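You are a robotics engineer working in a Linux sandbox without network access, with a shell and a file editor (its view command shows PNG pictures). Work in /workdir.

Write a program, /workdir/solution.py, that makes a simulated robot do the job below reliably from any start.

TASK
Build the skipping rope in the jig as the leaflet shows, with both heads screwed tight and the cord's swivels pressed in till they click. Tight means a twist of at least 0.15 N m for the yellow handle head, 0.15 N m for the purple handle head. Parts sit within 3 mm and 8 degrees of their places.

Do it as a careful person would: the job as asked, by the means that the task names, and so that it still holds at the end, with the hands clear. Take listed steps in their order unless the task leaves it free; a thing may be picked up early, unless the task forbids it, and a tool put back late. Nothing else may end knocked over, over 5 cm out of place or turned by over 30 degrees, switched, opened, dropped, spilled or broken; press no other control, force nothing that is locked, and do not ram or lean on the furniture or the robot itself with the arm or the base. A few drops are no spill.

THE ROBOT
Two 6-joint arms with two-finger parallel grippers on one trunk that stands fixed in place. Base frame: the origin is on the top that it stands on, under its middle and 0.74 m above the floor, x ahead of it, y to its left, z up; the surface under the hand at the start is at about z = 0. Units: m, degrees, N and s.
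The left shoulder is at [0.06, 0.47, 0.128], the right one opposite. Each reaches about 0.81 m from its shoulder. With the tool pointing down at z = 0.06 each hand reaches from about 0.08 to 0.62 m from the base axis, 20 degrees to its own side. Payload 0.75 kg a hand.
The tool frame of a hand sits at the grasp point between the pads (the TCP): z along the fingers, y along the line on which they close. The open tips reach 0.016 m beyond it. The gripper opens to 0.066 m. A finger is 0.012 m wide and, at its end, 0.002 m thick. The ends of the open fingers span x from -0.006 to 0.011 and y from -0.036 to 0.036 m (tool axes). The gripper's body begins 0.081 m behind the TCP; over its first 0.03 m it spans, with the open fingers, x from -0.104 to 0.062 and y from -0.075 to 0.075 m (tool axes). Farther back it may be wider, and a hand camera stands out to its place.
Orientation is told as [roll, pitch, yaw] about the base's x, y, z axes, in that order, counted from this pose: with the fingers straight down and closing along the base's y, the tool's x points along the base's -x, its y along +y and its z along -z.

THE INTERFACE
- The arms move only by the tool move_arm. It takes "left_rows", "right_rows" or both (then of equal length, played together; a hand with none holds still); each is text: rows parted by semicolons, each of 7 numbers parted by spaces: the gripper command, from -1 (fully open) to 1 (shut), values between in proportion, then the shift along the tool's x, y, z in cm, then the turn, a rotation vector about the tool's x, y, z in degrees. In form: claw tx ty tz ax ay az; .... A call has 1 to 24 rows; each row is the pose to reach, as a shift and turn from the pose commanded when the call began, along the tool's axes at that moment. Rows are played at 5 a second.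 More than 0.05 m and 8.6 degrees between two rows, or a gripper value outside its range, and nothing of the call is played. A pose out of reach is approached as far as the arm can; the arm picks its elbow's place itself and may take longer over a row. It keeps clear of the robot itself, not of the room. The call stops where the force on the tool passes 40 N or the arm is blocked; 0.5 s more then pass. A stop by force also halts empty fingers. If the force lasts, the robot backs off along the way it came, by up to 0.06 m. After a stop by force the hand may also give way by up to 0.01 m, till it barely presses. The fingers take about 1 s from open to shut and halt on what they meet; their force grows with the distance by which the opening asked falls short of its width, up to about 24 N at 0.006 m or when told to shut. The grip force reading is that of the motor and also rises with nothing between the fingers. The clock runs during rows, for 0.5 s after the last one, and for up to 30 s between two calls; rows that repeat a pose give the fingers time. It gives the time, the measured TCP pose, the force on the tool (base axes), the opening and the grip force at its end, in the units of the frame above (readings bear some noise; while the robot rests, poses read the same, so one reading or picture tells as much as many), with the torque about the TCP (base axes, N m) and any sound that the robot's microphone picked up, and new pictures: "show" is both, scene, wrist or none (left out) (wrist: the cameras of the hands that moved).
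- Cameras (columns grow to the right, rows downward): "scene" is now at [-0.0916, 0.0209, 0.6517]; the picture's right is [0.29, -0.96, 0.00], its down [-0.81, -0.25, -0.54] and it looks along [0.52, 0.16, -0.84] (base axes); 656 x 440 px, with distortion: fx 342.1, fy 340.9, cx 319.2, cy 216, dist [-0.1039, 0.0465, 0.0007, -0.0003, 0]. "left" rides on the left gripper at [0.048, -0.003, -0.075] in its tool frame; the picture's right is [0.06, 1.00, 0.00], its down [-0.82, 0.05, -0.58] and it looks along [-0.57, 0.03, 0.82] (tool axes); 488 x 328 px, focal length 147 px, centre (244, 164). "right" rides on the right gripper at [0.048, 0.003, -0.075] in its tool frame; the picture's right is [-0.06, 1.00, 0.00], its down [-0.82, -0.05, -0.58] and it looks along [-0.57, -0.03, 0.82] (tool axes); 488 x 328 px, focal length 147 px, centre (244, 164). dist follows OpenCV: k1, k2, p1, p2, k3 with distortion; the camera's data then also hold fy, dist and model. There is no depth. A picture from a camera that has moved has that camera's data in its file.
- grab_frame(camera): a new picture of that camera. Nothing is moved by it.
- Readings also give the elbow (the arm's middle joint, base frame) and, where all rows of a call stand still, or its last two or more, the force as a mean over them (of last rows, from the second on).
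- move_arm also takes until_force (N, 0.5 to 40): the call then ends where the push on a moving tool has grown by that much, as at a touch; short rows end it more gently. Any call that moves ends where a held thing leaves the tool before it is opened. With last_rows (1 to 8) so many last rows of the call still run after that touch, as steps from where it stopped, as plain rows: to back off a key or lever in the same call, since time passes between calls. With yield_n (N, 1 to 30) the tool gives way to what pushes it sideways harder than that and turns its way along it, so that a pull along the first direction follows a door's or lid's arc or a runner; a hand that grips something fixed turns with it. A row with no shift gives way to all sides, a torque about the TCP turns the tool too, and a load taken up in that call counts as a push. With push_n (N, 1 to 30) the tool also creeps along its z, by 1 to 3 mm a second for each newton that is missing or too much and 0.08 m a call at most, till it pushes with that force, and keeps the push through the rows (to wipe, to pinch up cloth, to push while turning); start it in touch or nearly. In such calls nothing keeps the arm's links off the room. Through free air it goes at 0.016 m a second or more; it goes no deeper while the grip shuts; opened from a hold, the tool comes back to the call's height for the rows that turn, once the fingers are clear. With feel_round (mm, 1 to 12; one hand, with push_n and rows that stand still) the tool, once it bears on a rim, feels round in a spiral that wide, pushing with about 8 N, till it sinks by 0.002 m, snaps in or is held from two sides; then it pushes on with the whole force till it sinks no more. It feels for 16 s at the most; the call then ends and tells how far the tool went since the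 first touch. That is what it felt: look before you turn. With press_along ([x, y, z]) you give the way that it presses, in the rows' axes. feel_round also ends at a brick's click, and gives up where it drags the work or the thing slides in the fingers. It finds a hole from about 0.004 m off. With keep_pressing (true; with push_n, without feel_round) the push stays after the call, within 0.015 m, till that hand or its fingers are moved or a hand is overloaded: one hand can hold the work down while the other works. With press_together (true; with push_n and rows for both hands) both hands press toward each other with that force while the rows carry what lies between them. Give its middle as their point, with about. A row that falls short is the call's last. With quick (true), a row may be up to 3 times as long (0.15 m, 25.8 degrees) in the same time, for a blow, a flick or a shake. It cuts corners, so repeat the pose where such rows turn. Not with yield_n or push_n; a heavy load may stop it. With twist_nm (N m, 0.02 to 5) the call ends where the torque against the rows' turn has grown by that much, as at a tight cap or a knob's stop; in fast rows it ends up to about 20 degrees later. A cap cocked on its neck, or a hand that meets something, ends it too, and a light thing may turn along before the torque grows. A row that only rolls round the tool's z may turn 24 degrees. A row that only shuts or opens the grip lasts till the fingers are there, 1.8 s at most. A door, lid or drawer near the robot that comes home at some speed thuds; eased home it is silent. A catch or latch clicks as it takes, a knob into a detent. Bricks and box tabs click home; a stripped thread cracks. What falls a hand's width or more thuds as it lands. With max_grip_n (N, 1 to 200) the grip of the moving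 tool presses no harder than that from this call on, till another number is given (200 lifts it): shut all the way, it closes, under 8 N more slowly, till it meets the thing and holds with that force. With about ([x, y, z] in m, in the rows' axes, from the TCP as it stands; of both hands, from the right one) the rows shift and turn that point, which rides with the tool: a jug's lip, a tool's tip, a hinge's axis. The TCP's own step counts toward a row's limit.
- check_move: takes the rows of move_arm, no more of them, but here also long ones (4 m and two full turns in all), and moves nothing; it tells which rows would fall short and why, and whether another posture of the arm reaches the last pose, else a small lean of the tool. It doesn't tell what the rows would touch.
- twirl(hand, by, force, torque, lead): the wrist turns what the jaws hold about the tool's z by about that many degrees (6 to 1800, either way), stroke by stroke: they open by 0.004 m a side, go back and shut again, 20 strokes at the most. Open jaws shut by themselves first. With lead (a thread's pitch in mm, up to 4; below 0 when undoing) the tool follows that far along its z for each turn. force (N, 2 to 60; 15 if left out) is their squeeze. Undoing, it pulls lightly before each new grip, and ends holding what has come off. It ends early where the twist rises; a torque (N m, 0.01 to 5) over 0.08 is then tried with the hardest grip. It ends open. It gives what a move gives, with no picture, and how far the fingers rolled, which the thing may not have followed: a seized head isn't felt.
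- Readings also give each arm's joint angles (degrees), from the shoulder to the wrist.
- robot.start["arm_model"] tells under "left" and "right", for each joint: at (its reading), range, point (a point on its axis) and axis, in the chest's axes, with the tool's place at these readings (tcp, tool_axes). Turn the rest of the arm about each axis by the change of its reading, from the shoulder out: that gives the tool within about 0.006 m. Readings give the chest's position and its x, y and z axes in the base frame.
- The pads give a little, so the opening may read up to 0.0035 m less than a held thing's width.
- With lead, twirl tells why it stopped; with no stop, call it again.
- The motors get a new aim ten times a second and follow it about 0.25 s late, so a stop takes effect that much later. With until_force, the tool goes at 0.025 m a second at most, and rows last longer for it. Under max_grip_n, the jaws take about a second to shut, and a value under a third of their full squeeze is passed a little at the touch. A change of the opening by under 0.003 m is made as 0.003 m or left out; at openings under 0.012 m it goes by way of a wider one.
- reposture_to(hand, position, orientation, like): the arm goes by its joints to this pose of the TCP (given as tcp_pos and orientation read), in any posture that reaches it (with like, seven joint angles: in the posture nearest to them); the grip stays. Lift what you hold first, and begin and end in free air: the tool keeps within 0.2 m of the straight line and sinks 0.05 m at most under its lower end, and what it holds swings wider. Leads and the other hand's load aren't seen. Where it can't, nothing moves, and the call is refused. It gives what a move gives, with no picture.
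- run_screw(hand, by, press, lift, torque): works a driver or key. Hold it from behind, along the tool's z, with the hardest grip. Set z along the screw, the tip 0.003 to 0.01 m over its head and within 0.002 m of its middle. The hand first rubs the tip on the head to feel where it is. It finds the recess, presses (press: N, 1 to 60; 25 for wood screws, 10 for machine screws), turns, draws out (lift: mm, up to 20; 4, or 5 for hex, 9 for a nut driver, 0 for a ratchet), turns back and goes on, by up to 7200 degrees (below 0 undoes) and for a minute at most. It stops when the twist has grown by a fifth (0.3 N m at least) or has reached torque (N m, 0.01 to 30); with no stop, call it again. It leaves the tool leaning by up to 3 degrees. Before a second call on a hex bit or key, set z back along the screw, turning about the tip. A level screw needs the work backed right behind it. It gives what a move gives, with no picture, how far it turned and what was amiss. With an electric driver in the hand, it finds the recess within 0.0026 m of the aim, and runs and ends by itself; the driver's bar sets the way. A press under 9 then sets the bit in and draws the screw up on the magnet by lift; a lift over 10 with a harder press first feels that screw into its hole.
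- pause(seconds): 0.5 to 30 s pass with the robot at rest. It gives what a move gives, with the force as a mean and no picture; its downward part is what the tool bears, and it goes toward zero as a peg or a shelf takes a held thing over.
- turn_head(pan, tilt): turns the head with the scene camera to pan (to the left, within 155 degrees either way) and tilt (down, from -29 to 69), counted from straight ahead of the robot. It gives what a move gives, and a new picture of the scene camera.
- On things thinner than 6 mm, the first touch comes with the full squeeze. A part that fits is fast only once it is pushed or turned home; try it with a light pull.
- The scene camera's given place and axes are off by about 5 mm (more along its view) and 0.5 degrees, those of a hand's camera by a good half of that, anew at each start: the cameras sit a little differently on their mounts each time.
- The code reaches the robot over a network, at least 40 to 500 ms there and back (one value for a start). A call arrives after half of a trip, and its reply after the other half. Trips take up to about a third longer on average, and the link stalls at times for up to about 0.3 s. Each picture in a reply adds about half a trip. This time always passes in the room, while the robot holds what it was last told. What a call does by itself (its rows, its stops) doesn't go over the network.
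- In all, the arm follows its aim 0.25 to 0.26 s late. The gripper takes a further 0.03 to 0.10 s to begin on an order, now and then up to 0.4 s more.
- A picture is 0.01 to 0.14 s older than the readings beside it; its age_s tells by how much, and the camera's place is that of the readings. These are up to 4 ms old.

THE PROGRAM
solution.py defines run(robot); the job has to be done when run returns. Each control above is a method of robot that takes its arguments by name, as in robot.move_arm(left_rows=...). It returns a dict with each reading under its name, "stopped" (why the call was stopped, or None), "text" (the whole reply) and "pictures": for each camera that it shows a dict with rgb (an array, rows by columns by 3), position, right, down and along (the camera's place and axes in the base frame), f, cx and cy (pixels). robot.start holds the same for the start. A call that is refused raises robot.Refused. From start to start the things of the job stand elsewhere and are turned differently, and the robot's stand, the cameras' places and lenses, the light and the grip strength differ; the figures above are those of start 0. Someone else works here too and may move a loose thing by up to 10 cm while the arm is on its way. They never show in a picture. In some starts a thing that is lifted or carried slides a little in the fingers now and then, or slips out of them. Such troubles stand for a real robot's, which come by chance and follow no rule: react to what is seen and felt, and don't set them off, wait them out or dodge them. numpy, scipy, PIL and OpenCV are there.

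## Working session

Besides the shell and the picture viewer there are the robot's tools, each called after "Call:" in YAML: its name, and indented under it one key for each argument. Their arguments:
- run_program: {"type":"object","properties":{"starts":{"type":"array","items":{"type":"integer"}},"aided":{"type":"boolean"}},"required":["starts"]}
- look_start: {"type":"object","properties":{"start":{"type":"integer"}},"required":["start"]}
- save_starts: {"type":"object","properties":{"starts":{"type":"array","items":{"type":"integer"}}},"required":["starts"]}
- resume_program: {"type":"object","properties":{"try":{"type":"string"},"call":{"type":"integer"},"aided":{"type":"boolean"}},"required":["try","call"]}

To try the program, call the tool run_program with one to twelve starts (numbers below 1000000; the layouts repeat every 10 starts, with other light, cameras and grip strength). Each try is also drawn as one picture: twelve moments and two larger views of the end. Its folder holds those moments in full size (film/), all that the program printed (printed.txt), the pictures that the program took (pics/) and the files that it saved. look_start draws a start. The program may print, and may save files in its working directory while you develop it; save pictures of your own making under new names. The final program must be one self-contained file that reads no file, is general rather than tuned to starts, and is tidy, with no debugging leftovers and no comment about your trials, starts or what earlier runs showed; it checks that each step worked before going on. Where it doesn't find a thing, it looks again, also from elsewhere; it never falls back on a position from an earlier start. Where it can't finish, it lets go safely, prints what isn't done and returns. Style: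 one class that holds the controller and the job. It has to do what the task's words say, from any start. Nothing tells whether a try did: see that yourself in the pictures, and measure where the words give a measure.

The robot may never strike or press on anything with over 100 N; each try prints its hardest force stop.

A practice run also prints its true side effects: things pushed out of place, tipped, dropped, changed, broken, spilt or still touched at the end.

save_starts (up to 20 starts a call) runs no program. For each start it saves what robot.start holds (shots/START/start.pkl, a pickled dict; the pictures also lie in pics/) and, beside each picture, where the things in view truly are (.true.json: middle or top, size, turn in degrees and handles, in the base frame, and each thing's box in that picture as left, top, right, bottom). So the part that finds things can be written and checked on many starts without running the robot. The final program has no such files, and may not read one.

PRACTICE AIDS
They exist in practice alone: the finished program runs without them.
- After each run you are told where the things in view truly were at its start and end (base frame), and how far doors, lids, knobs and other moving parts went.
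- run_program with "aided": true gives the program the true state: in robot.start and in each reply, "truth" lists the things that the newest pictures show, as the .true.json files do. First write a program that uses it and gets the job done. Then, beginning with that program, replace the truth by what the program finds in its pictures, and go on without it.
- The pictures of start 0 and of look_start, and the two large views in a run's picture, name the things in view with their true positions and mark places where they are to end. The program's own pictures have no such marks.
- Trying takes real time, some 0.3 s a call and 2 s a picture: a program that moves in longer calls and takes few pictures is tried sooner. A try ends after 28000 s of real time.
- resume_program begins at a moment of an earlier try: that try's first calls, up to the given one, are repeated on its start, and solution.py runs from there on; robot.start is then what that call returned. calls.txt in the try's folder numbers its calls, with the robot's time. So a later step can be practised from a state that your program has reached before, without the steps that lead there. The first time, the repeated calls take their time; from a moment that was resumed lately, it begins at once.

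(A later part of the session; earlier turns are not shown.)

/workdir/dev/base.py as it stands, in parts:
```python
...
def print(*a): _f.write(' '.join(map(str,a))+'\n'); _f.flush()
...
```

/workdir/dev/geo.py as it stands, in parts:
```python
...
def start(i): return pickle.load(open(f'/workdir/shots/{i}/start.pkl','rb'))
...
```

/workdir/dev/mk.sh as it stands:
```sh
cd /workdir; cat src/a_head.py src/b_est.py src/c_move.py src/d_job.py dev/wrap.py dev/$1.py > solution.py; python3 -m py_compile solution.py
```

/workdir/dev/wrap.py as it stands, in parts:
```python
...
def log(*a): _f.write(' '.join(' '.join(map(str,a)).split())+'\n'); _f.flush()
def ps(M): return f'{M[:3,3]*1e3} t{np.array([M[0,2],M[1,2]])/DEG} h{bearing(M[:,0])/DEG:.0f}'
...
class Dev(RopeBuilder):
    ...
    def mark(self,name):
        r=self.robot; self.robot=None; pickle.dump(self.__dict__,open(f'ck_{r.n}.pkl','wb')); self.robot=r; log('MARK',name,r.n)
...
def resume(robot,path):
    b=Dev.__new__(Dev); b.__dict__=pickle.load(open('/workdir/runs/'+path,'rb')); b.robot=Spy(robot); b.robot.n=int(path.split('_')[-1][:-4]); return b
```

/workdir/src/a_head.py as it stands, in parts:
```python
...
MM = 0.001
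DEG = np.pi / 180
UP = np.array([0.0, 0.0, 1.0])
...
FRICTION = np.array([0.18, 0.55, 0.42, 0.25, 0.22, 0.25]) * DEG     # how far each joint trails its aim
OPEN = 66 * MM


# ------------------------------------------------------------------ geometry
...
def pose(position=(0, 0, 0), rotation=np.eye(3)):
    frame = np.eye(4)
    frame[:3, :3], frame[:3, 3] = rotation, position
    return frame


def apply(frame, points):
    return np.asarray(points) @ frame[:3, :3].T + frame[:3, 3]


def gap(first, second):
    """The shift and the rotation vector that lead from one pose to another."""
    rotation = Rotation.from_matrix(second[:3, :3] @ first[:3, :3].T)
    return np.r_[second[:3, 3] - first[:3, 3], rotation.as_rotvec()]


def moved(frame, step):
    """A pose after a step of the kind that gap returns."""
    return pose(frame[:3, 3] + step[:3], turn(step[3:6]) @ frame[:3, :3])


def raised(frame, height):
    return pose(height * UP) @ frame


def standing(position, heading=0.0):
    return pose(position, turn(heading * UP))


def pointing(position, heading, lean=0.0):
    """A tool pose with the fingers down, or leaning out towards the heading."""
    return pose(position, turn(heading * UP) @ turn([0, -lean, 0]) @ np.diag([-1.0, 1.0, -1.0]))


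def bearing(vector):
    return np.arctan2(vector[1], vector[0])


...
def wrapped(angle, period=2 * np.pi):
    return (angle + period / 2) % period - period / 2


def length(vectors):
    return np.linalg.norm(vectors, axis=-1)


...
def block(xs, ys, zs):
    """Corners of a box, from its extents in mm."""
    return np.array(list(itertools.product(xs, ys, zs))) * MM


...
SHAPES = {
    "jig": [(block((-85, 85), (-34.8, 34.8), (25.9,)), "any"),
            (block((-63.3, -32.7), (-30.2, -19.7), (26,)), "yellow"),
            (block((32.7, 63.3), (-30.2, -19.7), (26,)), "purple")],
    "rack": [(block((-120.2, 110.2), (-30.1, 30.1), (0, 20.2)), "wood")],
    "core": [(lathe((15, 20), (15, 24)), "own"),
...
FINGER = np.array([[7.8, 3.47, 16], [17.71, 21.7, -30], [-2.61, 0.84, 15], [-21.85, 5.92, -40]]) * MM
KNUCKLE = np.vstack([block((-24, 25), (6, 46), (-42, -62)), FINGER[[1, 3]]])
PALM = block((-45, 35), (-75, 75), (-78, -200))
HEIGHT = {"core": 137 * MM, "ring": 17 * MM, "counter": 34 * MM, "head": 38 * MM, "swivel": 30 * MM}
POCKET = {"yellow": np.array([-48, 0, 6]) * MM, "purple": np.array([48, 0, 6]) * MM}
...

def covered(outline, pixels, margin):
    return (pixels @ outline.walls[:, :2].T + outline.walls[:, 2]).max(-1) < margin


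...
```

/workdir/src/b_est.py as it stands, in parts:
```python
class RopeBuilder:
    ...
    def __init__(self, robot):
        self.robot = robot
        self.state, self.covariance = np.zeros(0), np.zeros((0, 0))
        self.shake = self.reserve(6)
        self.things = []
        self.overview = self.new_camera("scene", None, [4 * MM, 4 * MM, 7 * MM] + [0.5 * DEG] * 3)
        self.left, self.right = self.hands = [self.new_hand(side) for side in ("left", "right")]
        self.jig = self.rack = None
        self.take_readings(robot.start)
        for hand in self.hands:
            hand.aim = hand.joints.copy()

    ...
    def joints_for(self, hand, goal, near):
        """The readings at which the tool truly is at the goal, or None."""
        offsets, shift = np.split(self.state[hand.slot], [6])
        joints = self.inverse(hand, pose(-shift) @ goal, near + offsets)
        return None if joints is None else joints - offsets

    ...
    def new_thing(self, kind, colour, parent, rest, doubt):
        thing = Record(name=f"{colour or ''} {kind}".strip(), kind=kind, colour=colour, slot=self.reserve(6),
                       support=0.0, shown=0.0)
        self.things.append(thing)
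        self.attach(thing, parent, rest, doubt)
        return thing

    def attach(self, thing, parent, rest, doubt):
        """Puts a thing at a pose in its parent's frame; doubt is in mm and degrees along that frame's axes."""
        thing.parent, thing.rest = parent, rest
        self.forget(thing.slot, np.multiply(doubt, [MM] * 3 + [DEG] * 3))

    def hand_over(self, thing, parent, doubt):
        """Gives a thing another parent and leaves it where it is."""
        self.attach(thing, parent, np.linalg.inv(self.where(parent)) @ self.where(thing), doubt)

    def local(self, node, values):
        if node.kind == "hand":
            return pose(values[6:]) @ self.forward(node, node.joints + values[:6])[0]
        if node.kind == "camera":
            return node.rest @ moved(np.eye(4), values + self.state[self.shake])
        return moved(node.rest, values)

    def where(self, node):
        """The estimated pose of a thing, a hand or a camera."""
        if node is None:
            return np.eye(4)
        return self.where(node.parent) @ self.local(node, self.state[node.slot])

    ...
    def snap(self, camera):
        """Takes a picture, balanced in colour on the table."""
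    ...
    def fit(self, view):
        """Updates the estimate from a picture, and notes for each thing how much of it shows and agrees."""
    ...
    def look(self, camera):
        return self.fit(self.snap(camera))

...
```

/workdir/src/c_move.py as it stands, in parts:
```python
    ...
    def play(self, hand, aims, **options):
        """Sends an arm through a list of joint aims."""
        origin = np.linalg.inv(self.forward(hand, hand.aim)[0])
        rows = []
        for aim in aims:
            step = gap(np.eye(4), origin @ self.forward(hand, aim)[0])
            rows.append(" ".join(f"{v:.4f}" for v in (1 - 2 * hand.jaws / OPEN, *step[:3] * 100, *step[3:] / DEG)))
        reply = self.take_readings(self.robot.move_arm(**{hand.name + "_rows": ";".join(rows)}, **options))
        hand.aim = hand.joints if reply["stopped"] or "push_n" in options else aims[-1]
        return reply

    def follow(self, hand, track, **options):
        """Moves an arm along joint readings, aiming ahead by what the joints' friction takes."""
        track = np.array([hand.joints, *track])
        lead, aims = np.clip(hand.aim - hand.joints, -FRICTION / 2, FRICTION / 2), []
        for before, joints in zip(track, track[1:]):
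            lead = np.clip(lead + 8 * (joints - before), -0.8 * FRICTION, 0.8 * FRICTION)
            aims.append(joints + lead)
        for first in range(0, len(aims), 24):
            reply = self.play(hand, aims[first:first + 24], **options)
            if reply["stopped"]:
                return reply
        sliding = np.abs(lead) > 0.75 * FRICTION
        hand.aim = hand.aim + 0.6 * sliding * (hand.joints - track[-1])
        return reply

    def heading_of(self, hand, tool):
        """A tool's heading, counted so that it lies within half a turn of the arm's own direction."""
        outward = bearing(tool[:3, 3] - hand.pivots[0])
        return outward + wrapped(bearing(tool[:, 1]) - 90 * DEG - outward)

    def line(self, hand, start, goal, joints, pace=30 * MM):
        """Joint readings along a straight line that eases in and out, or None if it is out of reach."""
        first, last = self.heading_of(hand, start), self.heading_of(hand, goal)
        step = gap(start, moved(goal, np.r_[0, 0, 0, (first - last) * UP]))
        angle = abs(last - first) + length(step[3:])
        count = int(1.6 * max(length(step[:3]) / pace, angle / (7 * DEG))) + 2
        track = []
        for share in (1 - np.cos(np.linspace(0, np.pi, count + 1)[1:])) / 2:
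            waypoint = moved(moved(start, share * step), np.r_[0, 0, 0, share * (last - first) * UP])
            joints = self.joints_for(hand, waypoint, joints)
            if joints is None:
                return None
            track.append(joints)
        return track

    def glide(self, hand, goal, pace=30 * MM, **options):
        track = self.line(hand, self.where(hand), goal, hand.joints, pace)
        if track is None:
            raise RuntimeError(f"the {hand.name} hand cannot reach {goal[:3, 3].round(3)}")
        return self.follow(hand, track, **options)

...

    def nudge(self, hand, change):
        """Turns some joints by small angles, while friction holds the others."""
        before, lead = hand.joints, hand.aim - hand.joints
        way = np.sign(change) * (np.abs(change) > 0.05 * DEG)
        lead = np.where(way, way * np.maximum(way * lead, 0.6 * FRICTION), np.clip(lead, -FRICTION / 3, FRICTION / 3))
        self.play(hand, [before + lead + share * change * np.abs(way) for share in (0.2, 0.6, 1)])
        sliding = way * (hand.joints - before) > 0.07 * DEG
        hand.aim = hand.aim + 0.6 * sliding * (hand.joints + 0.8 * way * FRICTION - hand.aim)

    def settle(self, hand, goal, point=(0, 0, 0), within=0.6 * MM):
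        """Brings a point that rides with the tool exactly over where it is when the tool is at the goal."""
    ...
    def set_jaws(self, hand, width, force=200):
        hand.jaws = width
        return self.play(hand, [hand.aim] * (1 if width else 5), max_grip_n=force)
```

```bash
cd /workdir && cat runs/007_start18/out.txt | cut -c1-260; sed -n 40,75p runs/007_start18/rc.txt | cut -c1-200; ls runs/007_start18 runs/007_start18/ov; cat dev/mont.py
```

```text
look 5 scene pswi:0.3
look 6 left
look 8 left
look 11 left
look 13 left
look 15 left
look 17 left
look 19 right pswi:0.5
look 21 right jig:0.6
look 23 right
left [0.34, -0.38, -0.04, -0.46, -1.85, 1.52, -9.72, -3.55, -2.18, -0.39, -0.46, -0.47, -0.27, -0.16, 0.05] sd [0.24, 0.12, 0.14, 0.04, 0.14, 0.09, 2.39, 2.02, 0.8, 0.13, 0.13, 0.3, 0.04, 0.06, 0.04] [-0.45, -0.13, -0.35, 0.36, -0.09]
right [0.11, 0.08, 0.39, -0.39, 0.18, -4.27, -1.53, -4.86, 3.66, -0.77, 1.4, -2.33, -0.17, 0.16, 0.12] sd [0.24, 0.17, 0.26, 0.08, 0.24, 0.13, 3.29, 2.04, 1.54, 0.18, 0.2, 0.46, 0.06, 0.08, 0.05] [-0.73, -0.52, -0.16, 0.31, 0.06]
MARK survey 25
look 29 left
settle 0 calls err [ 0.3 0.4 -1.2] [ 0.2 -0.2 -0. ]
look 31 left
grip 0.0146
in hand [50. -0.9 78.8] t[-30.3 0.3] h-150
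look 34 left pcor:0.8
in hand [50.8 -0.8 78.8] t[-30.7 0.6] h-150
look 37 left pcor:0.8 ycor:0.0
look 38 scene pcor:1.0
in hand [50.7 -0.9 78.7] t[-30.7 0.6] h-151
settle 3 calls err [-0.4 -0.1 -0.7] [ 0.3 -0.2 -0.3]
> 42 86.3 move_arm left {'until_force': 8} [0.2918, 0.0934, 0.1116] F[-1.0, -0.8, -0.2] M[-0.15, -0.13, -0.03] w0.0146 g31.7 ["stopped in row 8 (left hand): the force on the tool changed by as much as was asked; the commanded pose now lies on the row's line, a
placed [51. 1. 22.3] t[-0.5 -0.4] h-0 [-1. -0.8 -0.2]
look 45 left
core [48.2 -0.1 6.6] t[0.8 0.4] h-0
look 50 left
settle 1 calls err [ 0.2 -1. 0.8] [-0.2 0.2 -0.2]
look 53 left pswi:0.5
grip 0.0143
in hand [52.1 0.7 80.2] t[-30.4 -0.3] h-153
look 56 left ycor:0.8
in hand [53.2 0.8 81. ] t[-30.2 -0.4] h-154
> 57 109.5 move_arm left {} [0.2901, 0.1874, 0.1423] F[2.5, -1.7, -0.7] M[-0.01, -0.07, 0.02] w0.0 g24.7 ['heard: thud', 'stopped in row 17 (left hand): the held thing left the tool; the commanded pose is now the measured one']
look 59 left ycor:0.0
look 60 scene
in hand [53.2 0.8 81. ] t[-30.2 -0.4] h-154
settle 7 calls err [-0.3 -0.5 0.2] [ 0. 0.1 -0.2]
placed [-47.5 -0.7 3.5] t[0. 0.1] h-0 [0.6 0.1 0.8]
look 71 left ycor:0.0
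core [-48. 0. 6.] t[0. 0.] h0
look 74 left ycor:0.0
left [0.24, -0.23, 0.02, -0.44, -2.04, 1.37, -9.87, -3.7, -0.78, -0.37, -0.48, -0.38, -0.22, -0.17, 0.06] sd [0.23, 0.04, 0.07, 0.03, 0.08, 0.05, 2.37, 1.99, 0.52, 0.09, 0.08, 0.18, 0.03, 0.04, 0.03] [-0.46, -0.16, -0.54, 0.43, -0.11]
right [0.12, -0.01, 0.35, -0.45, 0.26, -4.22, -1.82, -4.51, 2.8, -0.75, 1.39, -2.33, -0.17, 0.15, 0.12] sd [0.24, 0.15, 0.24, 0.07, 0.22, 0.13, 3.24, 2.02, 1.42, 0.18, 0.2, 0.45, 0.06, 0.08, 0.05] [-0.74, -0.5, -0.16, 0.31, 0.07]
MARK cores 74
61 112.6 move_arm left {} [0.2896, 0.1884, 0.1228] F[-0.6, 0.9, -0.8] M[-0.04, -0.03, 0.01] w0.0 g25.1 
62 113.8 move_arm left {} [0.2896, 0.1883, 0.1229] F[-0.8, -0.8, -0.5] M[0.01, 0.04, 0.01] w0.0 g24.8 
63 115.1 move_arm left {} [0.2899, 0.1874, 0.1234] F[0.4, 0.5, -0.6] M[0.03, 0.02, -0.01] w0.0 g24.9 
64 116.4 move_arm left {} [0.2916, 0.1874, 0.1241] F[0.0, 0.5, 0.2] M[0.04, 0.04, -0.03] w0.0 g24.7 
65 117.7 move_arm left {} [0.291, 0.187, 0.124] F[-1.4, -0.3, 0.0] M[-0.02, -0.1, 0.06] w0.0 g25.4 
66 118.9 move_arm left {} [0.2905, 0.1884, 0.1235] F[-0.6, 0.9, -0.3] M[-0.01, 0.03, 0.03] w0.0 g24.8 
67 120.2 move_arm left {} [0.2902, 0.1871, 0.1242] F[0.9, -0.6, -0.9] M[0.05, 0.02, -0.05] w0.0 g24.9 
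68 123.3 move_arm left {'until_force': 8} [0.2896, 0.1869, 0.0976] F[0.6, 0.1, 0.8] M[0.06, 0.03, -0.08] w0.0 g24.5 
69 124.8 move_arm left {'max_grip_n': 200} [0.29, 0.1872, 0.0968] F[0.5, 0.1, 0.4] M[-0.05, -0.02, -0.01] w0.0454 g0.1 
70 126.2 move_arm left {} [0.2796, 0.2129, 0.137] F[0.4, -0.1, -2.1] M[-0.04, -0.06, 0.03] w0.0454 g0.0 
72 128.3 move_arm left {} [0.2809, 0.2128, 0.1961] F[0.3, 0.4, -2.6] M[-0.07, -0.03, 0.02] w0.0454 g0.2 
73 133.0 move_arm left {} [0.3028, 0.3365, 0.2002] F[-2.0, 0.3, -0.6] M[-0.04, -0.04, -0.02] w0.0454 g0.1 
runs/007_start18:
calls.txt
ck_25.pkl
ck_74.pkl
film
film.png
out.txt
ov
pics
printed.txt
rc.txt
solution.py

runs/007_start18/ov:
005.jpg
005.pkl
006.jpg
006.pkl
008.jpg
008.pkl
011.jpg
011.pkl
013.jpg
013.pkl
015.jpg
015.pkl
017.jpg
017.pkl
019.jpg
019.pkl
021.jpg
021.pkl
023.jpg
023.pkl
029.jpg
029.pkl
031.jpg
031.pkl
034.jpg
034.pkl
037.jpg
037.pkl
038.jpg
038.pkl
045.jpg
045.pkl
050.jpg
050.pkl
053.jpg
053.pkl
056.jpg
056.pkl
059.jpg
059.pkl
060.jpg
060.pkl
071.jpg
071.pkl
074.jpg
074.pkl
import sys, cv2, numpy as np
# usage: mont.py out cols scale [crop x0,y0,x1,y1] [rot] files...
a=sys.argv[1:]; out=a[0]; cols=int(a[1]); sc=float(a[2]); a=a[3:]
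crop=None; rot=False
if a[0]=='crop': crop=list(map(int,a[1].split(','))); a=a[2:]
if a[0]=='rot': rot=True; a=a[1:]
ims=[]
for f in a:
    im=cv2.imread(f)
    if crop: im=im[crop[1]:crop[3],crop[0]:crop[2]]
    if rot: im=im[::-1,::-1].copy()
    im=cv2.resize(im,None,fx=sc,fy=sc,interpolation=cv2.INTER_CUBIC if sc>1 else cv2.INTER_AREA)
    cv2.putText(im,f.split('/')[-1][:-4],(3,14),0,.5,(0,0,255),1)
    ims.append(im)
H=max(i.shape[0] for i in ims); W=max(i.shape[1] for i in ims)
ims=[np.pad(i,((0,H-i.shape[0]),(0,W-i.shape[1]),(0,0))) for i in ims]
while len(ims)%cols: ims.append(np.zeros_like(ims[0]))
cv2.imwrite(out,np.vstack([np.hstack(ims[i:i+cols]) for i in range(0,len(ims),cols)]))
```

View /workdir/runs/007_start18/film.png

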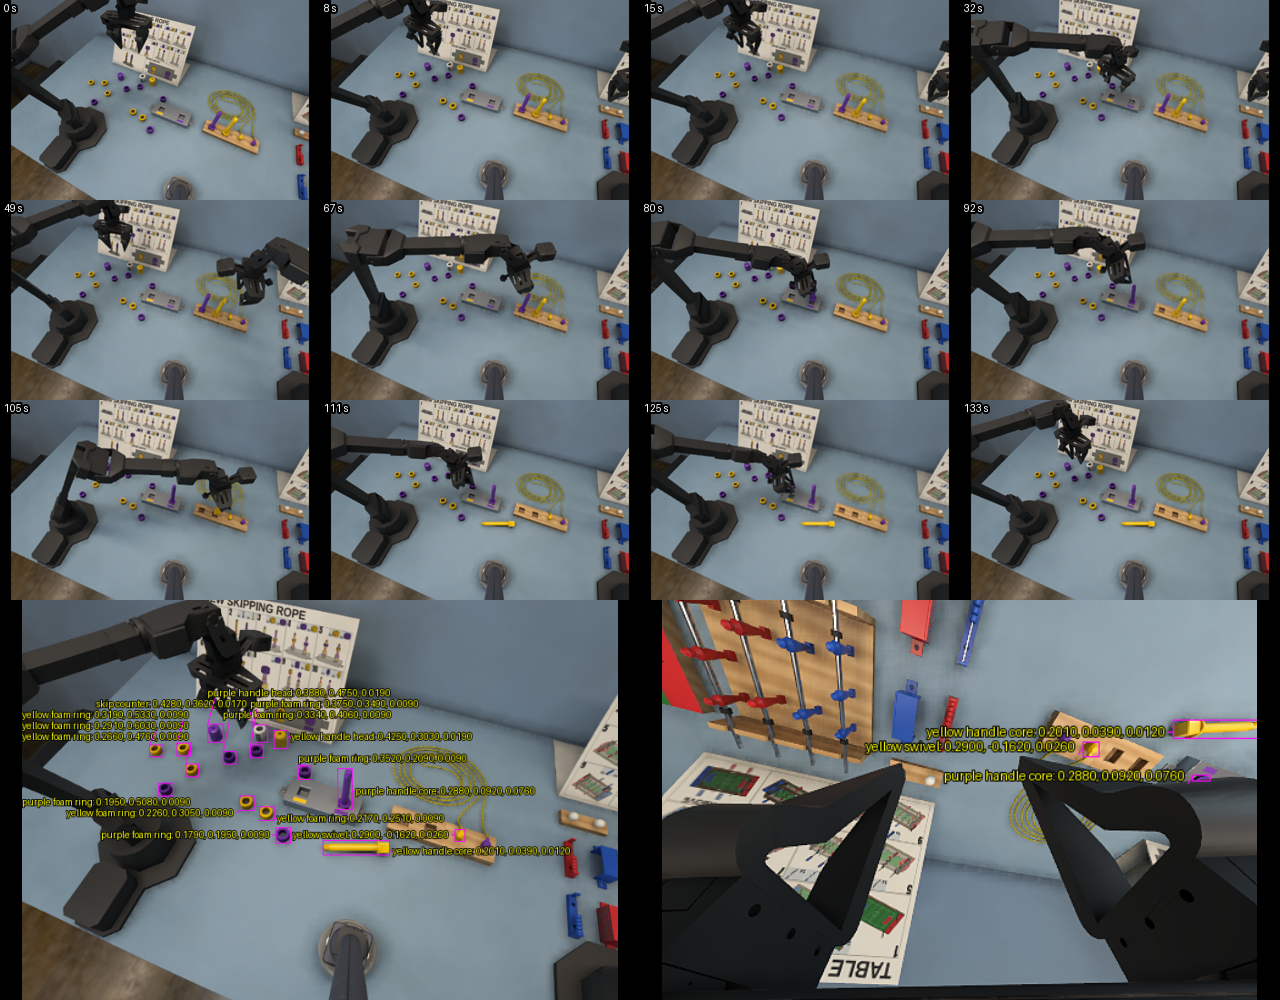

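```bash
cd /workdir && cat dev/t1.py && python3 - <<'E'
import pickle,json,glob,numpy as np
s=pickle.load(open('shots/0/start.pkl','rb'))
print(s['arm_model']['left']['range'], s['arm_model']['left']['point'])
print(glob.glob('shots/0/pics/*'))
t=json.load(open(glob.glob('shots/0/pics/*scene*.true.json')[0]))
print(json.dumps(t)[:900])
E
python3 dev/mont.py v/a.png 4 0.62 $(for i in 0 1 2 3 4 5 6 7 8 9; do ls shots/$i/pics/*scene.png; done)
```

```text
import pickle, json, sys, time
exec(open('src/a_head.py').read()+open('src/b_est.py').read())
np.set_printoptions(precision=3, suppress=True, linewidth=220)
class Fake:
    def __init__(s,st): s.start=st
    def grab_frame(s,camera): return s.start
for i in range(20):
    st=pickle.load(open(f'shots/{i}/start.pkl','rb')); T=json.load(open(f'shots/{i}/pics/000_scene.true.json'))['things']
    b=RopeBuilder(Fake(st)); v=b.snap(b.overview); s=f'{i} '; t0=time.time()
    for k in ('jig','rack'):
        r=b.search(v,k); s+='%s %.2f/%.2f %s %.0f '%(k,r[0][0],r[1][0] if len(r)>1 else 0,r[0][1][:2,3],bearing(r[0][1][:,0])/DEG)
    for k,c in [('ring','yellow'),('ring','purple'),('head','yellow'),('head','purple'),('counter',None)]:
        X=np.array([t['centre'][:2] for t in T if t['name'].endswith(k) and (c or '') in t['name']])
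        r=b.search(v,k,c); good=[sc for sc,p in r if length(X-p[:2,3]).min()<.022]; bad=[sc for sc,p in r if length(X-p[:2,3]).min()>=.022]
        s+='| %s%s %d %.2f/%.2f '%((c or ' ')[0],k[0],len(good),min(good+[9]),max(bad+[0]))
    print(s,'%.1fs'%(time.time()-t0))
[[-175.0, 175.0], [-104.0, 70.0], [0.0, 0.0], [2.0, 178.0], [-175.0, 175.0], [-105.0, 126.0], [-175.0, 175.0]] [[0.06, 0.47, -0.048], [0.06, 0.47, 0.0], [0.06, 0.47, 0.0], [0.1029, 0.4647, 0.3028], [0.2996, 0.4402, 0.3293], [0.3979, 0.428, 0.3426], [0.3963, 0.4284, 0.2378]]
['shots/0/pics/000_scene.png', 'shots/0/pics/000_left.json', 'shots/0/pics/000_left.png', 'shots/0/pics/000_scene.json', 'shots/0/pics/000_scene.true.json', 'shots/0/pics/000_right.true.json', 'shots/0/pics/000_right.png', 'shots/0/pics/000_left.true.json', 'shots/0/pics/000_right.json']
{"time_s": 0.0, "things": [{"name": "yellow handle core", "centre": [0.171, -0.078, 0.072], "size": [0.03, 0.03, 0.137], "yaw": -57.0, "tilt": 0, "foot_top_z": [0.004, 0.141], "box": [400, 267, 429, 304]}, {"name": "purple handle core", "centre": [0.138, -0.028, 0.072], "size": [0.03, 0.03, 0.137], "yaw": -57.0, "tilt": 0, "foot_top_z": [0.004, 0.141], "box": [371, 277, 394, 312]}, {"name": "purple foam ring", "centre": [0.187, 0.432, 0.009], "size": [0.03, 0.029, 0.017], "yaw": -127.0, "tilt": 0, "foot_top_z": [0.0, 0.017], "box": [170, 217, 186, 232]}, {"name": "yellow foam ring", "centre": [0.251, 0.513, 0.009], "size": [0.03, 0.029, 0.017], "yaw": -88.0, "tilt": 0, "foot_top_z": [0.0, 0.017], "box": [154, 187, 169, 201]}, {"name": "purple foam ring", "centre": [0.322, 0.307, 0.009], "size": [0.03, 0.029, 0.017], "yaw": -94.0, "tilt": 0, "foot_top_z": [0.0, 0.017], "box": [246, 185, 2
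```

View /workdir/v/a.png

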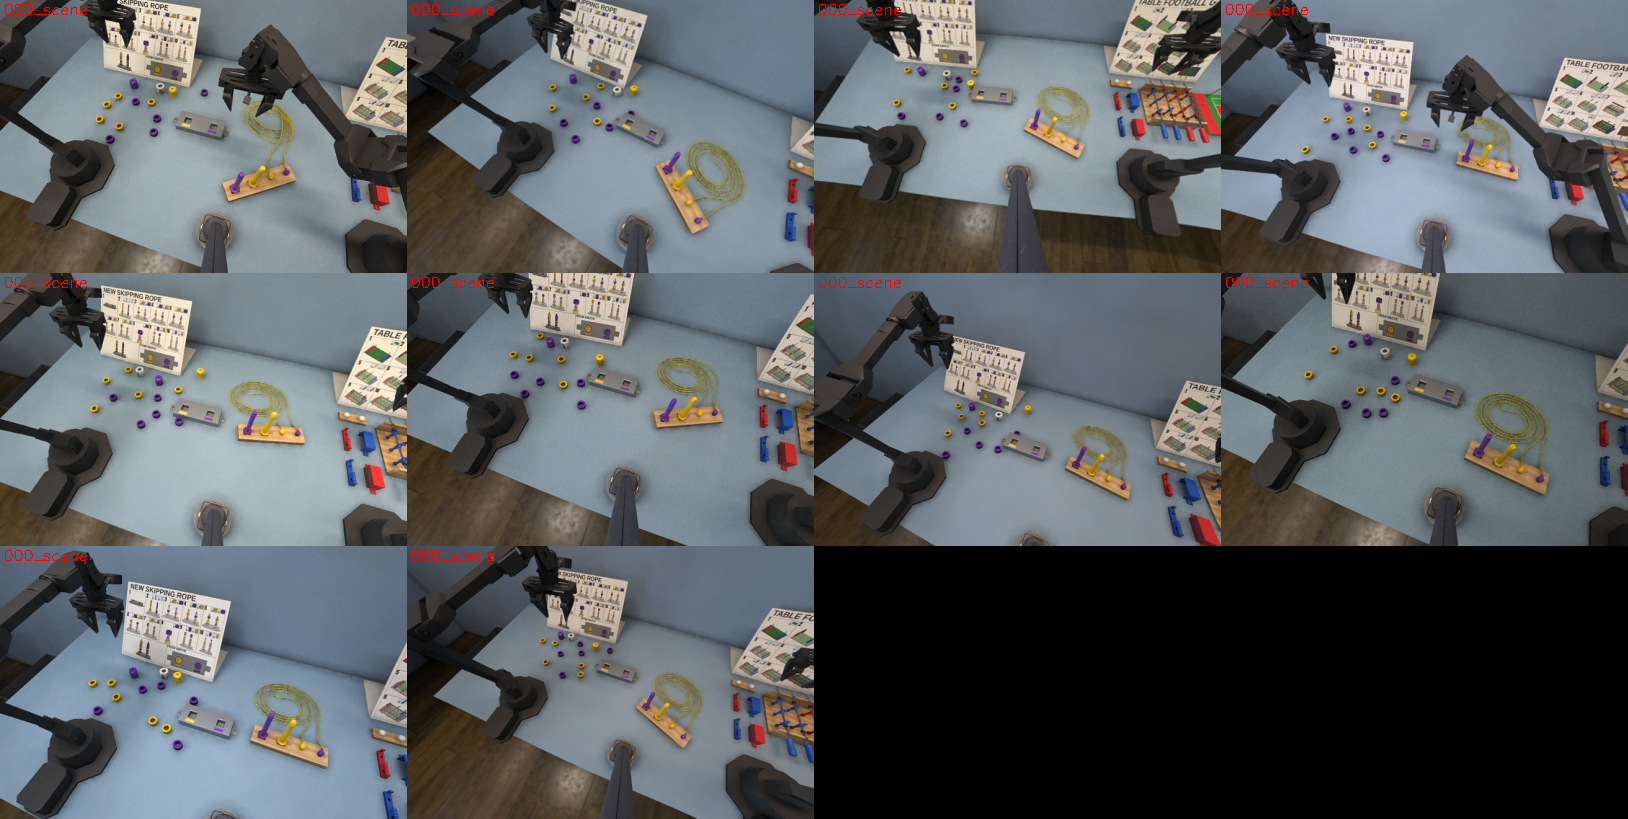

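```bash
cd /workdir && python3 - <<'E'
import re
p='src/c_move.py'; s=open(p).read()
a=s.index('    def follow('); b=s.index('    def nudge(')
new='''    def follow(self, hand, track, **options):
        """Moves an arm along joint readings, aiming ahead by what the joints' friction takes."""
        track = np.array([hand.joints, *track])
        lead, aims = np.clip(hand.aim - hand.joints, -FRICTION / 2, FRICTION / 2), []
        for before, joints in zip(track, track[1:]):
            lead = np.clip(lead + 8 * (joints - before), -0.8 * FRICTION, 0.8 * FRICTION)
            aims.append(joints + lead)
        reply = self.play(hand, aims, **options)
        if not reply["stopped"]:
            hand.aim = hand.aim + 0.6 * (np.abs(lead) > 0.75 * FRICTION) * (hand.joints - track[-1])
        return reply

    @staticmethod
    def heading_of(hand, tool):
        """A tool's heading, counted so that it lies within half a turn of the arm's own direction."""
        outward = bearing(tool[:3, 3] - hand.pivots[0])
        return outward + wrapped(bearing(tool[:, 1]) - 90 * DEG - outward)

    def line(self, hand, start, goal):
        """Closely spaced tool poses from one pose to another."""
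        spin = self.heading_of(hand, goal) - self.heading_of(hand, start)
        step = gap(start, moved(goal, np.r_[0, 0, 0, -spin * UP]))
        count = int(max(length(step[:3]) / (12 * MM), (abs(spin) + length(step[3:])) / (6 * DEG))) + 2
        return [moved(moved(start, share * step), np.r_[0, 0, 0, share * spin * UP]) for share in np.linspace(0, 1, count)]

    def route(self, hand, tools, pace=30 * MM, **options):
        """Moves through closely spaced tool poses, easing in and out."""
        track, rows = [hand.joints], [0.0]
        for before, tool in zip(tools, tools[1:]):
            track.append(self.joints_for(hand, tool, track[-1]))
            if track[-1] is None:
                raise Setback(f"the {hand.name} hand cannot reach {tool[:3, 3].round(3)}")
            step = gap(before, tool)
            rows.append(rows[-1] + 1.6 * max(length(step[:3]) / pace, length(step[3:]) / (7 * DEG), 1e-6))
        calls = int(rows[-1] / 22) + 1
        shares = (1 - np.cos(np.linspace(0, np.pi, int(rows[-1] / calls) + 3)[1:])) / 2
        for call in range(calls):
            joints = [np.interp((call + shares) * rows[-1] / calls, rows, column) for column in np.transpose(track)]
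            reply = self.follow(hand, np.transpose(joints), **options)
        return reply

    def glide(self, hand, goal, pace=30 * MM, **options):
        return self.route(hand, self.line(hand, self.where(hand), goal), pace, **options)

    def body(self, hand, jaws):
        """Points on a hand and on what it holds, in the tool's frame."""
        held = [apply(thing.rest, points[::len(points) // 16 + 1])
                for thing in self.things if thing.parent is hand for points, _ in SHAPES[thing.kind]]
        return np.vstack([GRIPPER, JAW + [0, jaws / 2, 0], (JAW + [0, jaws / 2, 0]) * [1, -1, 1], *held])

    def obstacles(self, hand, but=None):
        """What stands on the table, as upright prisms."""
        prisms = list(self.furniture)
        for thing in self.things:
            if thing is not but and thing.parent is not hand:
                place = self.where(thing)
                prisms += [prism(apply(place, points[::len(points) // 32 + 1])) for points, _ in SHAPES[thing.kind][:2]]
        return prisms

    def travel(self, hand, goal, margin=18 * MM):
        """Goes to the goal, rising just as high as it takes to clear what stands in the way."""
        tools = self.line(hand, self.where(hand), goal)
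        points = np.array([apply(tool, self.body(hand, hand.opening)) for tool in tools])
        lifts = np.zeros(len(tools))
        for obstacle in self.obstacles(hand):
            needed = (obstacle.top + margin - points[..., 2]) * covered(obstacle, points[..., :2], margin)
            lifts = np.maximum(lifts, needed.max(1))
        heights = lifts + [tool[2, 3] for tool in tools]
        heights = np.minimum(np.maximum.accumulate(heights), np.maximum.accumulate(heights[::-1])[::-1])
        steps = np.arange(len(tools))
        heights = (heights - 15 * MM * np.abs(steps - steps[:, None])).max(1)
        across = [raised(tool, height - tool[2, 3]) for tool, height in zip(tools, heights)]
        for leg in (self.line(hand, tools[0], across[0]), across, self.line(hand, across[-1], goal)):
            if leg is across or abs(leg[0][2, 3] - leg[-1][2, 3]) > MM:
                self.route(hand, leg)

'''
s=s[:a]+new+s[b:]
s=s.replace('''        hand.aim = hand.joints if reply["stopped"] or "push_n" in options else aims[-1]
''','''        hand.aim = hand.joints if reply["stopped"] or "push_n" in options else aims[-1]
        if reply["stopped"] and "push_n" not in options:
            raise Setback(reply["stopped"])
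''')
open(p,'w').write(s)
p='src/a_head.py'; s=open(p).read()
s=s.replace('''HEIGHT = {''','''JAW = np.vstack([FINGER, KNUCKLE] + [FINGER[[0, 2]] * share + FINGER[[1, 3]] * (1 - share) for share in (0.3, 0.55, 0.8)])
GRIPPER = block(range(-104, 70, 19), range(-76, 77, 19), (-78, -130))
HEIGHT = {''')
s=s.replace('''def covered(''','''def prism(points):
    """The upright prism around some points: its walls and its top."""
    corners = cv2.convexHull(np.float32(points[:, :2]))[:, 0]
    sides = np.roll(corners, -1, 0) - corners
    normals = (sides[:, ::-1] * [1, -1] / (length(sides)[:, None] + 1e-9))
    return Record(walls=np.c_[normals, -(normals * corners).sum(1)][length(sides) > MM], top=points[:, 2].max())


def covered(''')
s=s.replace('OPEN = 66 * MM\n','OPEN = 66 * MM\nSetback = RuntimeError\n')
open(p,'w').write(s)
p='src/b_est.py'; s=open(p).read()
s=s.replace("        self.things = []\n","        self.things, self.furniture = [], []\n")
open(p,'w').write(s)
E
cat > dev/x2.py <<'E'
def run(robot):
    b=resume(robot,'007_start18/ck_25.pkl'); L=b.left; b.furniture=[]
    v=b.snap(b.overview)
    for t in b.robot.truth['things'] if isinstance(b.robot.truth,dict) else b.robot.truth:
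        k=t['name'].split()[-1]
        if k in('head','counter'): b.new_thing(k,t['name'].split()[0] if k=='head' else None,None,pose((*t['centre'][:2],0)),[4,4,0,0,0,0]); log(t)
    b.fit(v); log([t.name for t in b.things])
    rel=lambda t:b.local(t,b.state[t.slot])
    for col in ('purple','yellow'):
        core=b.core[col]; C=b.where(core); az=bearing(C[:3,3]-L.pivots[0])
        g=lambda:pointing(apply(b.where(core),[0,0,.095]),az,32*DEG)
        b.set_jaws(L,.045); b.travel(L,g()@pose((0,0,-.06))); b.look(L.camera)
        b.glide(L,g()); b.settle(L,g(),within=.001)
        b.set_jaws(L,0); log('grip',L.opening); b.hand_over(core,L,[1,1,1,2,2,2])
        b.glide(L,raised(b.where(L),.04),pace=.01); b.look(L.camera)
        def goal(h):
            J=b.where(b.jig); nat=bearing(J[:3,3]-L.pivots[0])
            return min([J@standing(POCKET[col]+h*UP,k*np.pi/2)@np.linalg.inv(rel(core)) for k in range(4)],key=lambda G:abs(b.heading_of(L,G)-nat))
        b.travel(L,goal(.028)); b.look(L.camera); b.look(b.overview); log('in hand',ps(rel(core)))
        b.settle(L,goal(.024),rel(core)[:3,3])
        b.glide(L,goal(.012),pace=.004); log('entered',ps(np.linalg.inv(b.where(b.jig))@b.where(core)),L.force)
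        b.glide(L,goal(-.004),pace=.006); log('placed',ps(np.linalg.inv(b.where(b.jig))@b.where(core)),L.force)
        b.set_jaws(L,.045); b.attach(core,b.jig,pose(POCKET[col]),[.5,.5,1,1,1,0]); b.glide(L,b.where(L)@pose((0,0,-.06))); b.look(L.camera); log('core',ps(rel(core)))
    b.mark('cores')
    for col,rc,force in (('yellow','purple',4),('purple','yellow',8)):
        ring=min([t for t in b.things if t.kind=='ring' and t.colour==rc and t.parent is None],key=lambda t:length(b.where(t)[:2,3]-(.3,.35))); core=b.core[col]
        az=bearing(b.where(ring)[:3,3]-L.pivots[0])
        g=lambda:pointing(apply(b.where(ring),[0,0,.019]),az)
        b.set_jaws(L,.05); b.travel(L,raised(g(),.045)); b.look(L.camera)
        b.glide(L,g(),pace=.015); b.settle(L,g(),within=.001); b.look(L.camera)
        b.set_jaws(L,0,force); log('grip',L.opening); b.hand_over(ring,L,[1,1,1,2,2,0]); log('in hand',ps(rel(ring)))
        b.glide(L,raised(b.where(L),.03),pace=.015); b.look(L.camera); log('in hand',ps(rel(ring)))
        def goal(h):
            p=apply(b.where(core),[0,0,.137+h]); T=pointing(p,bearing(p-L.pivots[0])); return T@pose(-rel(ring)[:3,3])
        b.travel(L,goal(.02)); b.look(L.camera); log('in hand',ps(rel(ring)),'core',ps(rel(core)))
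        b.glide(L,goal(.004),pace=.01); b.settle(L,goal(.004),rel(ring)[:3,3]); b.look(L.camera); b.look(b.overview)
        for h in (-.008,-.03,-.075):
            b.glide(L,goal(h),pace=.008); log('on',h,ps(np.linalg.inv(b.where(core))@b.where(ring)),L.force)
        b.set_jaws(L,.05); b.attach(ring,core,pose((0,0,.024)),[.5,.5,2,0,0,0]); b.glide(L,raised(b.where(L),.1)); b.look(L.camera); b.look(b.overview); log('ring',ps(rel(ring)),'core',ps(rel(core)))
    b.mark('rings')
E
sh dev/mk.sh x2; sed -n 24,27p runs/007_start18/calls.txt | cut -c1-150
```

```text
24 59.5 s move_arm
25 60.3 s move_arm
26 61.4 s move_arm
27 66.9 s move_arm
```

Call:
resume_program:
  try: "007_start18"
  call: 25
  aided: true

```text
start 18: the program ran to its end; ended at 201 s after 97 calls; force stops 0; side effects: none; picture: runs/008_start18/film.png
truly, at the start (base frame, m): yellow handle core middle [0.292, -0.102, 0.072], turned -92.0 degrees; purple handle core middle [0.294, -0.042, 0.072], turned -92.0 degrees; purple foam ring middle [0.195, 0.508, 0.009], turned -107.0 degrees; yellow foam ring middle [0.266, 0.476, 0.009], turned -101.0 degrees; purple foam ring middle [0.179, 0.195, 0.009], turned -50.0 degrees; yellow foam ring middle [0.217, 0.251, 0.009], turned -61.0 degrees; yellow foam ring middle [0.226, 0.305, 0.009], turned -107.0 degrees; purple foam ring middle [0.334, 0.406, 0.009], turned -89.0 degrees; yellow foam ring middle [0.291, 0.603, 0.009], turned -103.0 degrees; purple foam ring middle [0.352, 0.209, 0.009], turned -82.0 degrees; yellow foam ring middle [0.319, 0.533, 0.009], turned -82.0 degrees; purple foam ring middle [0.375, 0.349, 0.009], turned -68.0 degrees; skip counter middle [0.428, 0.362, 0.017], turned -85.0 degrees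; yellow handle head middle [0.425, 0.303, 0.019], turned -85.0 degrees; yellow swivel middle [0.29, -0.162, 0.026], turned -92.0 degrees; purple handle head middle [0.388, 0.475, 0.019], turned -81.0 degrees
truly, at the end (base frame, m): yellow handle core middle [0.288, 0.188, 0.076], turned -90.0 degrees; purple handle core middle [0.288, 0.092, 0.076], turned -89.0 degrees; purple foam ring middle [0.195, 0.508, 0.009], turned -107.0 degrees; yellow foam ring middle [0.266, 0.476, 0.009], turned -101.0 degrees; purple foam ring middle [0.179, 0.195, 0.009], turned -50.0 degrees; yellow foam ring middle [0.217, 0.251, 0.009], turned -61.0 degrees; yellow foam ring middle [0.498, -0.01, 0.013], turned 81.0 degrees; purple foam ring middle [0.288, 0.187, 0.041], turned -124.0 degrees; yellow foam ring middle [0.291, 0.603, 0.009], turned -103.0 degrees; purple foam ring middle [0.352, 0.209, 0.009], turned -82.0 degrees; yellow foam ring middle [0.319, 0.533, 0.009], turned -82.0 degrees; purple foam ring middle [0.375, 0.349, 0.009], turned -68.0 degrees; skip counter middle [0.428, 0.362, 0.017], turned -85.0 degrees; yellow handle head middle [0.425, 0.303, 0.019], turned -85.0 degrees; yellow swivel middle [0.29, -0.161, 0.026], turned -92.0 degrees; purple handle head middle [0.388, 0.475, 0.019], turned -81.0 degrees
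```

```bash
cd /workdir && cat runs/008_start18/out.txt | cut -c1-260 | tail -n +4; ls runs/008_start18/ov/*.jpg | xargs -n1 basename | tr '\n' ' '
```

```text
look 26 scene
['jig', 'rack', 'purple core', 'yellow core', 'yellow swivel', 'purple swivel', 'yellow ring', 'yellow ring', 'yellow ring', 'yellow ring', 'yellow ring', 'purple ring', 'purple ring', 'purple ring', 'purple ring', 'purple ring', 'counter', 'yellow head', 'pur
look 29 left
settle 0 calls err [ 0.3 0.5 -0.1] [ 0.4 -0.3 -0.3]
grip 0.0146
look 33 left pcor:0.8
look 37 left pcor:0.8 ycor:0.0
look 38 scene pcor:0.8
in hand [51. -1. 80.4] t[-30.8 0.7] h-150
settle 3 calls err [-0.2 0.5 -0.9] [-0.1 0.1 0.2]
entered [51.5 0.7 23.2] t[-0.8 -0.4] h-0 [0.1 2. 6.8]
placed [49.6 0.7 7.5] t[-0.4 -0.4] h-0 [-1.8 2.5 9.9]
look 46 left
core [48. 0.3 6.9] t[0.9 0.4] h-0
look 50 left
settle 0 calls err [-0.1 -0. -0. ] [ 0.1 0.2 -0. ]
grip 0.0143
look 54 left ycor:0.8
look 58 left ycor:0.7
look 59 scene
in hand [53. 0.6 79.2] t[-30.4 -0.3] h-154
settle 2 calls err [-0.1 -0.5 -0.6] [-0.3 0.2 0.3]
entered [-47.9 0.3 18.6] t[ 0. -0.] h-0 [ 0.8 -1.2 0.8]
placed [-44.9 2.3 7.5] t[-0.6 -0.6] h0 [-1.7 1.8 9.8]
look 66 left
core [-47.9 0.1 7.2] t[0.4 0.2] h-0
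MARK cores 66
look 69 left
settle 2 calls err [-0.4 0.2 -0.2] [ 0.3 -0.1 -0.8]
look 73 left
grip 0.0243
in hand [-1. -1.2 18.7] t[0.2 0.7] h165
look 76 left prin:0.7
in hand [-1.2 -1.3 19.2] t[1.2 1.1] h165
look 78 left prin:0.6
in hand [-1.3 -1.4 19.4] t[1.9 1.7] h165 core [-48.1 0.1 7.5] t[0.1 0. ] h-0
settle 1 calls err [0.1 0.2 0.6] [ 0.1 -0.4 -0. ]
look 81 left prin:0.6
look 82 scene
on -0.008 [ 0.2 0.8 129.5] t[-3.4 0.1] h53 [ 0.1 -0.3 1.3]
on -0.03 [ -0.3 0.5 106. ] t[-3.2 -0.1] h53 [0.6 0.1 1.1]
on -0.075 [ 1. -0.9 63.4] t[-3.5 0.4] h53 [ 0.2 -0.3 0.4]
look 88 left
look 89 scene
ring [ 0.3 -0.2 25.9] t[0. 0.] h0 core [-48. 0.1 7.5] t[0.1 0. ] h-0
look 93 left
settle 3 calls err [-0.8 0.1 -1.1] [ 0.1 -0.1 0.2]
look 98 left yswi:0.0 pswi:0.0
grip 0.0248
in hand [-1.8 -0.1 19.3] t[-0. 0.2] h134
look 101 left yrin:0.6
in hand [-1.5 -0.6 20.3] t[1.4 0.2] h134
look 104 left yrin:0.1
in hand [-1.5 -0.6 20.3] t[1.4 0.2] h134 core [47.8 0.1 7.8] t[0.3 0.1] h-0
settle 8 calls err [-0.3 -0.2 0.6] [-0.3 -0.1 -0.2]
look 114 left yrin:0.1
look 115 scene
on -0.008 [ 1.7 0.6 134.5] t[-2.3 -1. ] h76 [ 0.4 -1.5 7.5]
on -0.03 [ 3.3 1.8 119.6] t[-3.2 -1.5] h76 [ 0.1 -0.4 14.8]
on -0.075 [-1.7 -0.4 60.5] t[-1.3 -0.2] h76 [-0.6 -1.8 7.8]
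> 119 198.3 move_arm left {'max_grip_n': 200} [0.2908, 0.101, 0.0876] F[-0.7, 1.1, -0.2] M[-0.08, 0.01, -0.01] w0.0503 g0.0 ['heard: thud']
look 121 left yrin:0.0
look 122 scene yrin:0.0
ring [ 0. 0. 24.] t[0. 0.] h0 core [47.9 0.1 7.8] t[0.2 0. ] h-0
MARK rings 122
026.jpg 029.jpg 033.jpg 037.jpg 038.jpg 046.jpg 050.jpg 054.jpg 058.jpg 059.jpg 066.jpg 069.jpg 073.jpg 076.jpg 078.jpg 081.jpg 082.jpg 088.jpg 089.jpg 093.jpg 098.jpg 101.jpg 104.jpg 114.jpg 115.jpg 121.jpg 122.jpg 
```

```bash
cd /workdir && R=runs/008_start18/ov; python3 dev/mont.py v/a.png 4 0.8 crop 480,280,980,720 $R/{069,073,076,078,081,088,098,101,104,114,037,058}.jpg
```

```text
(no output)
```

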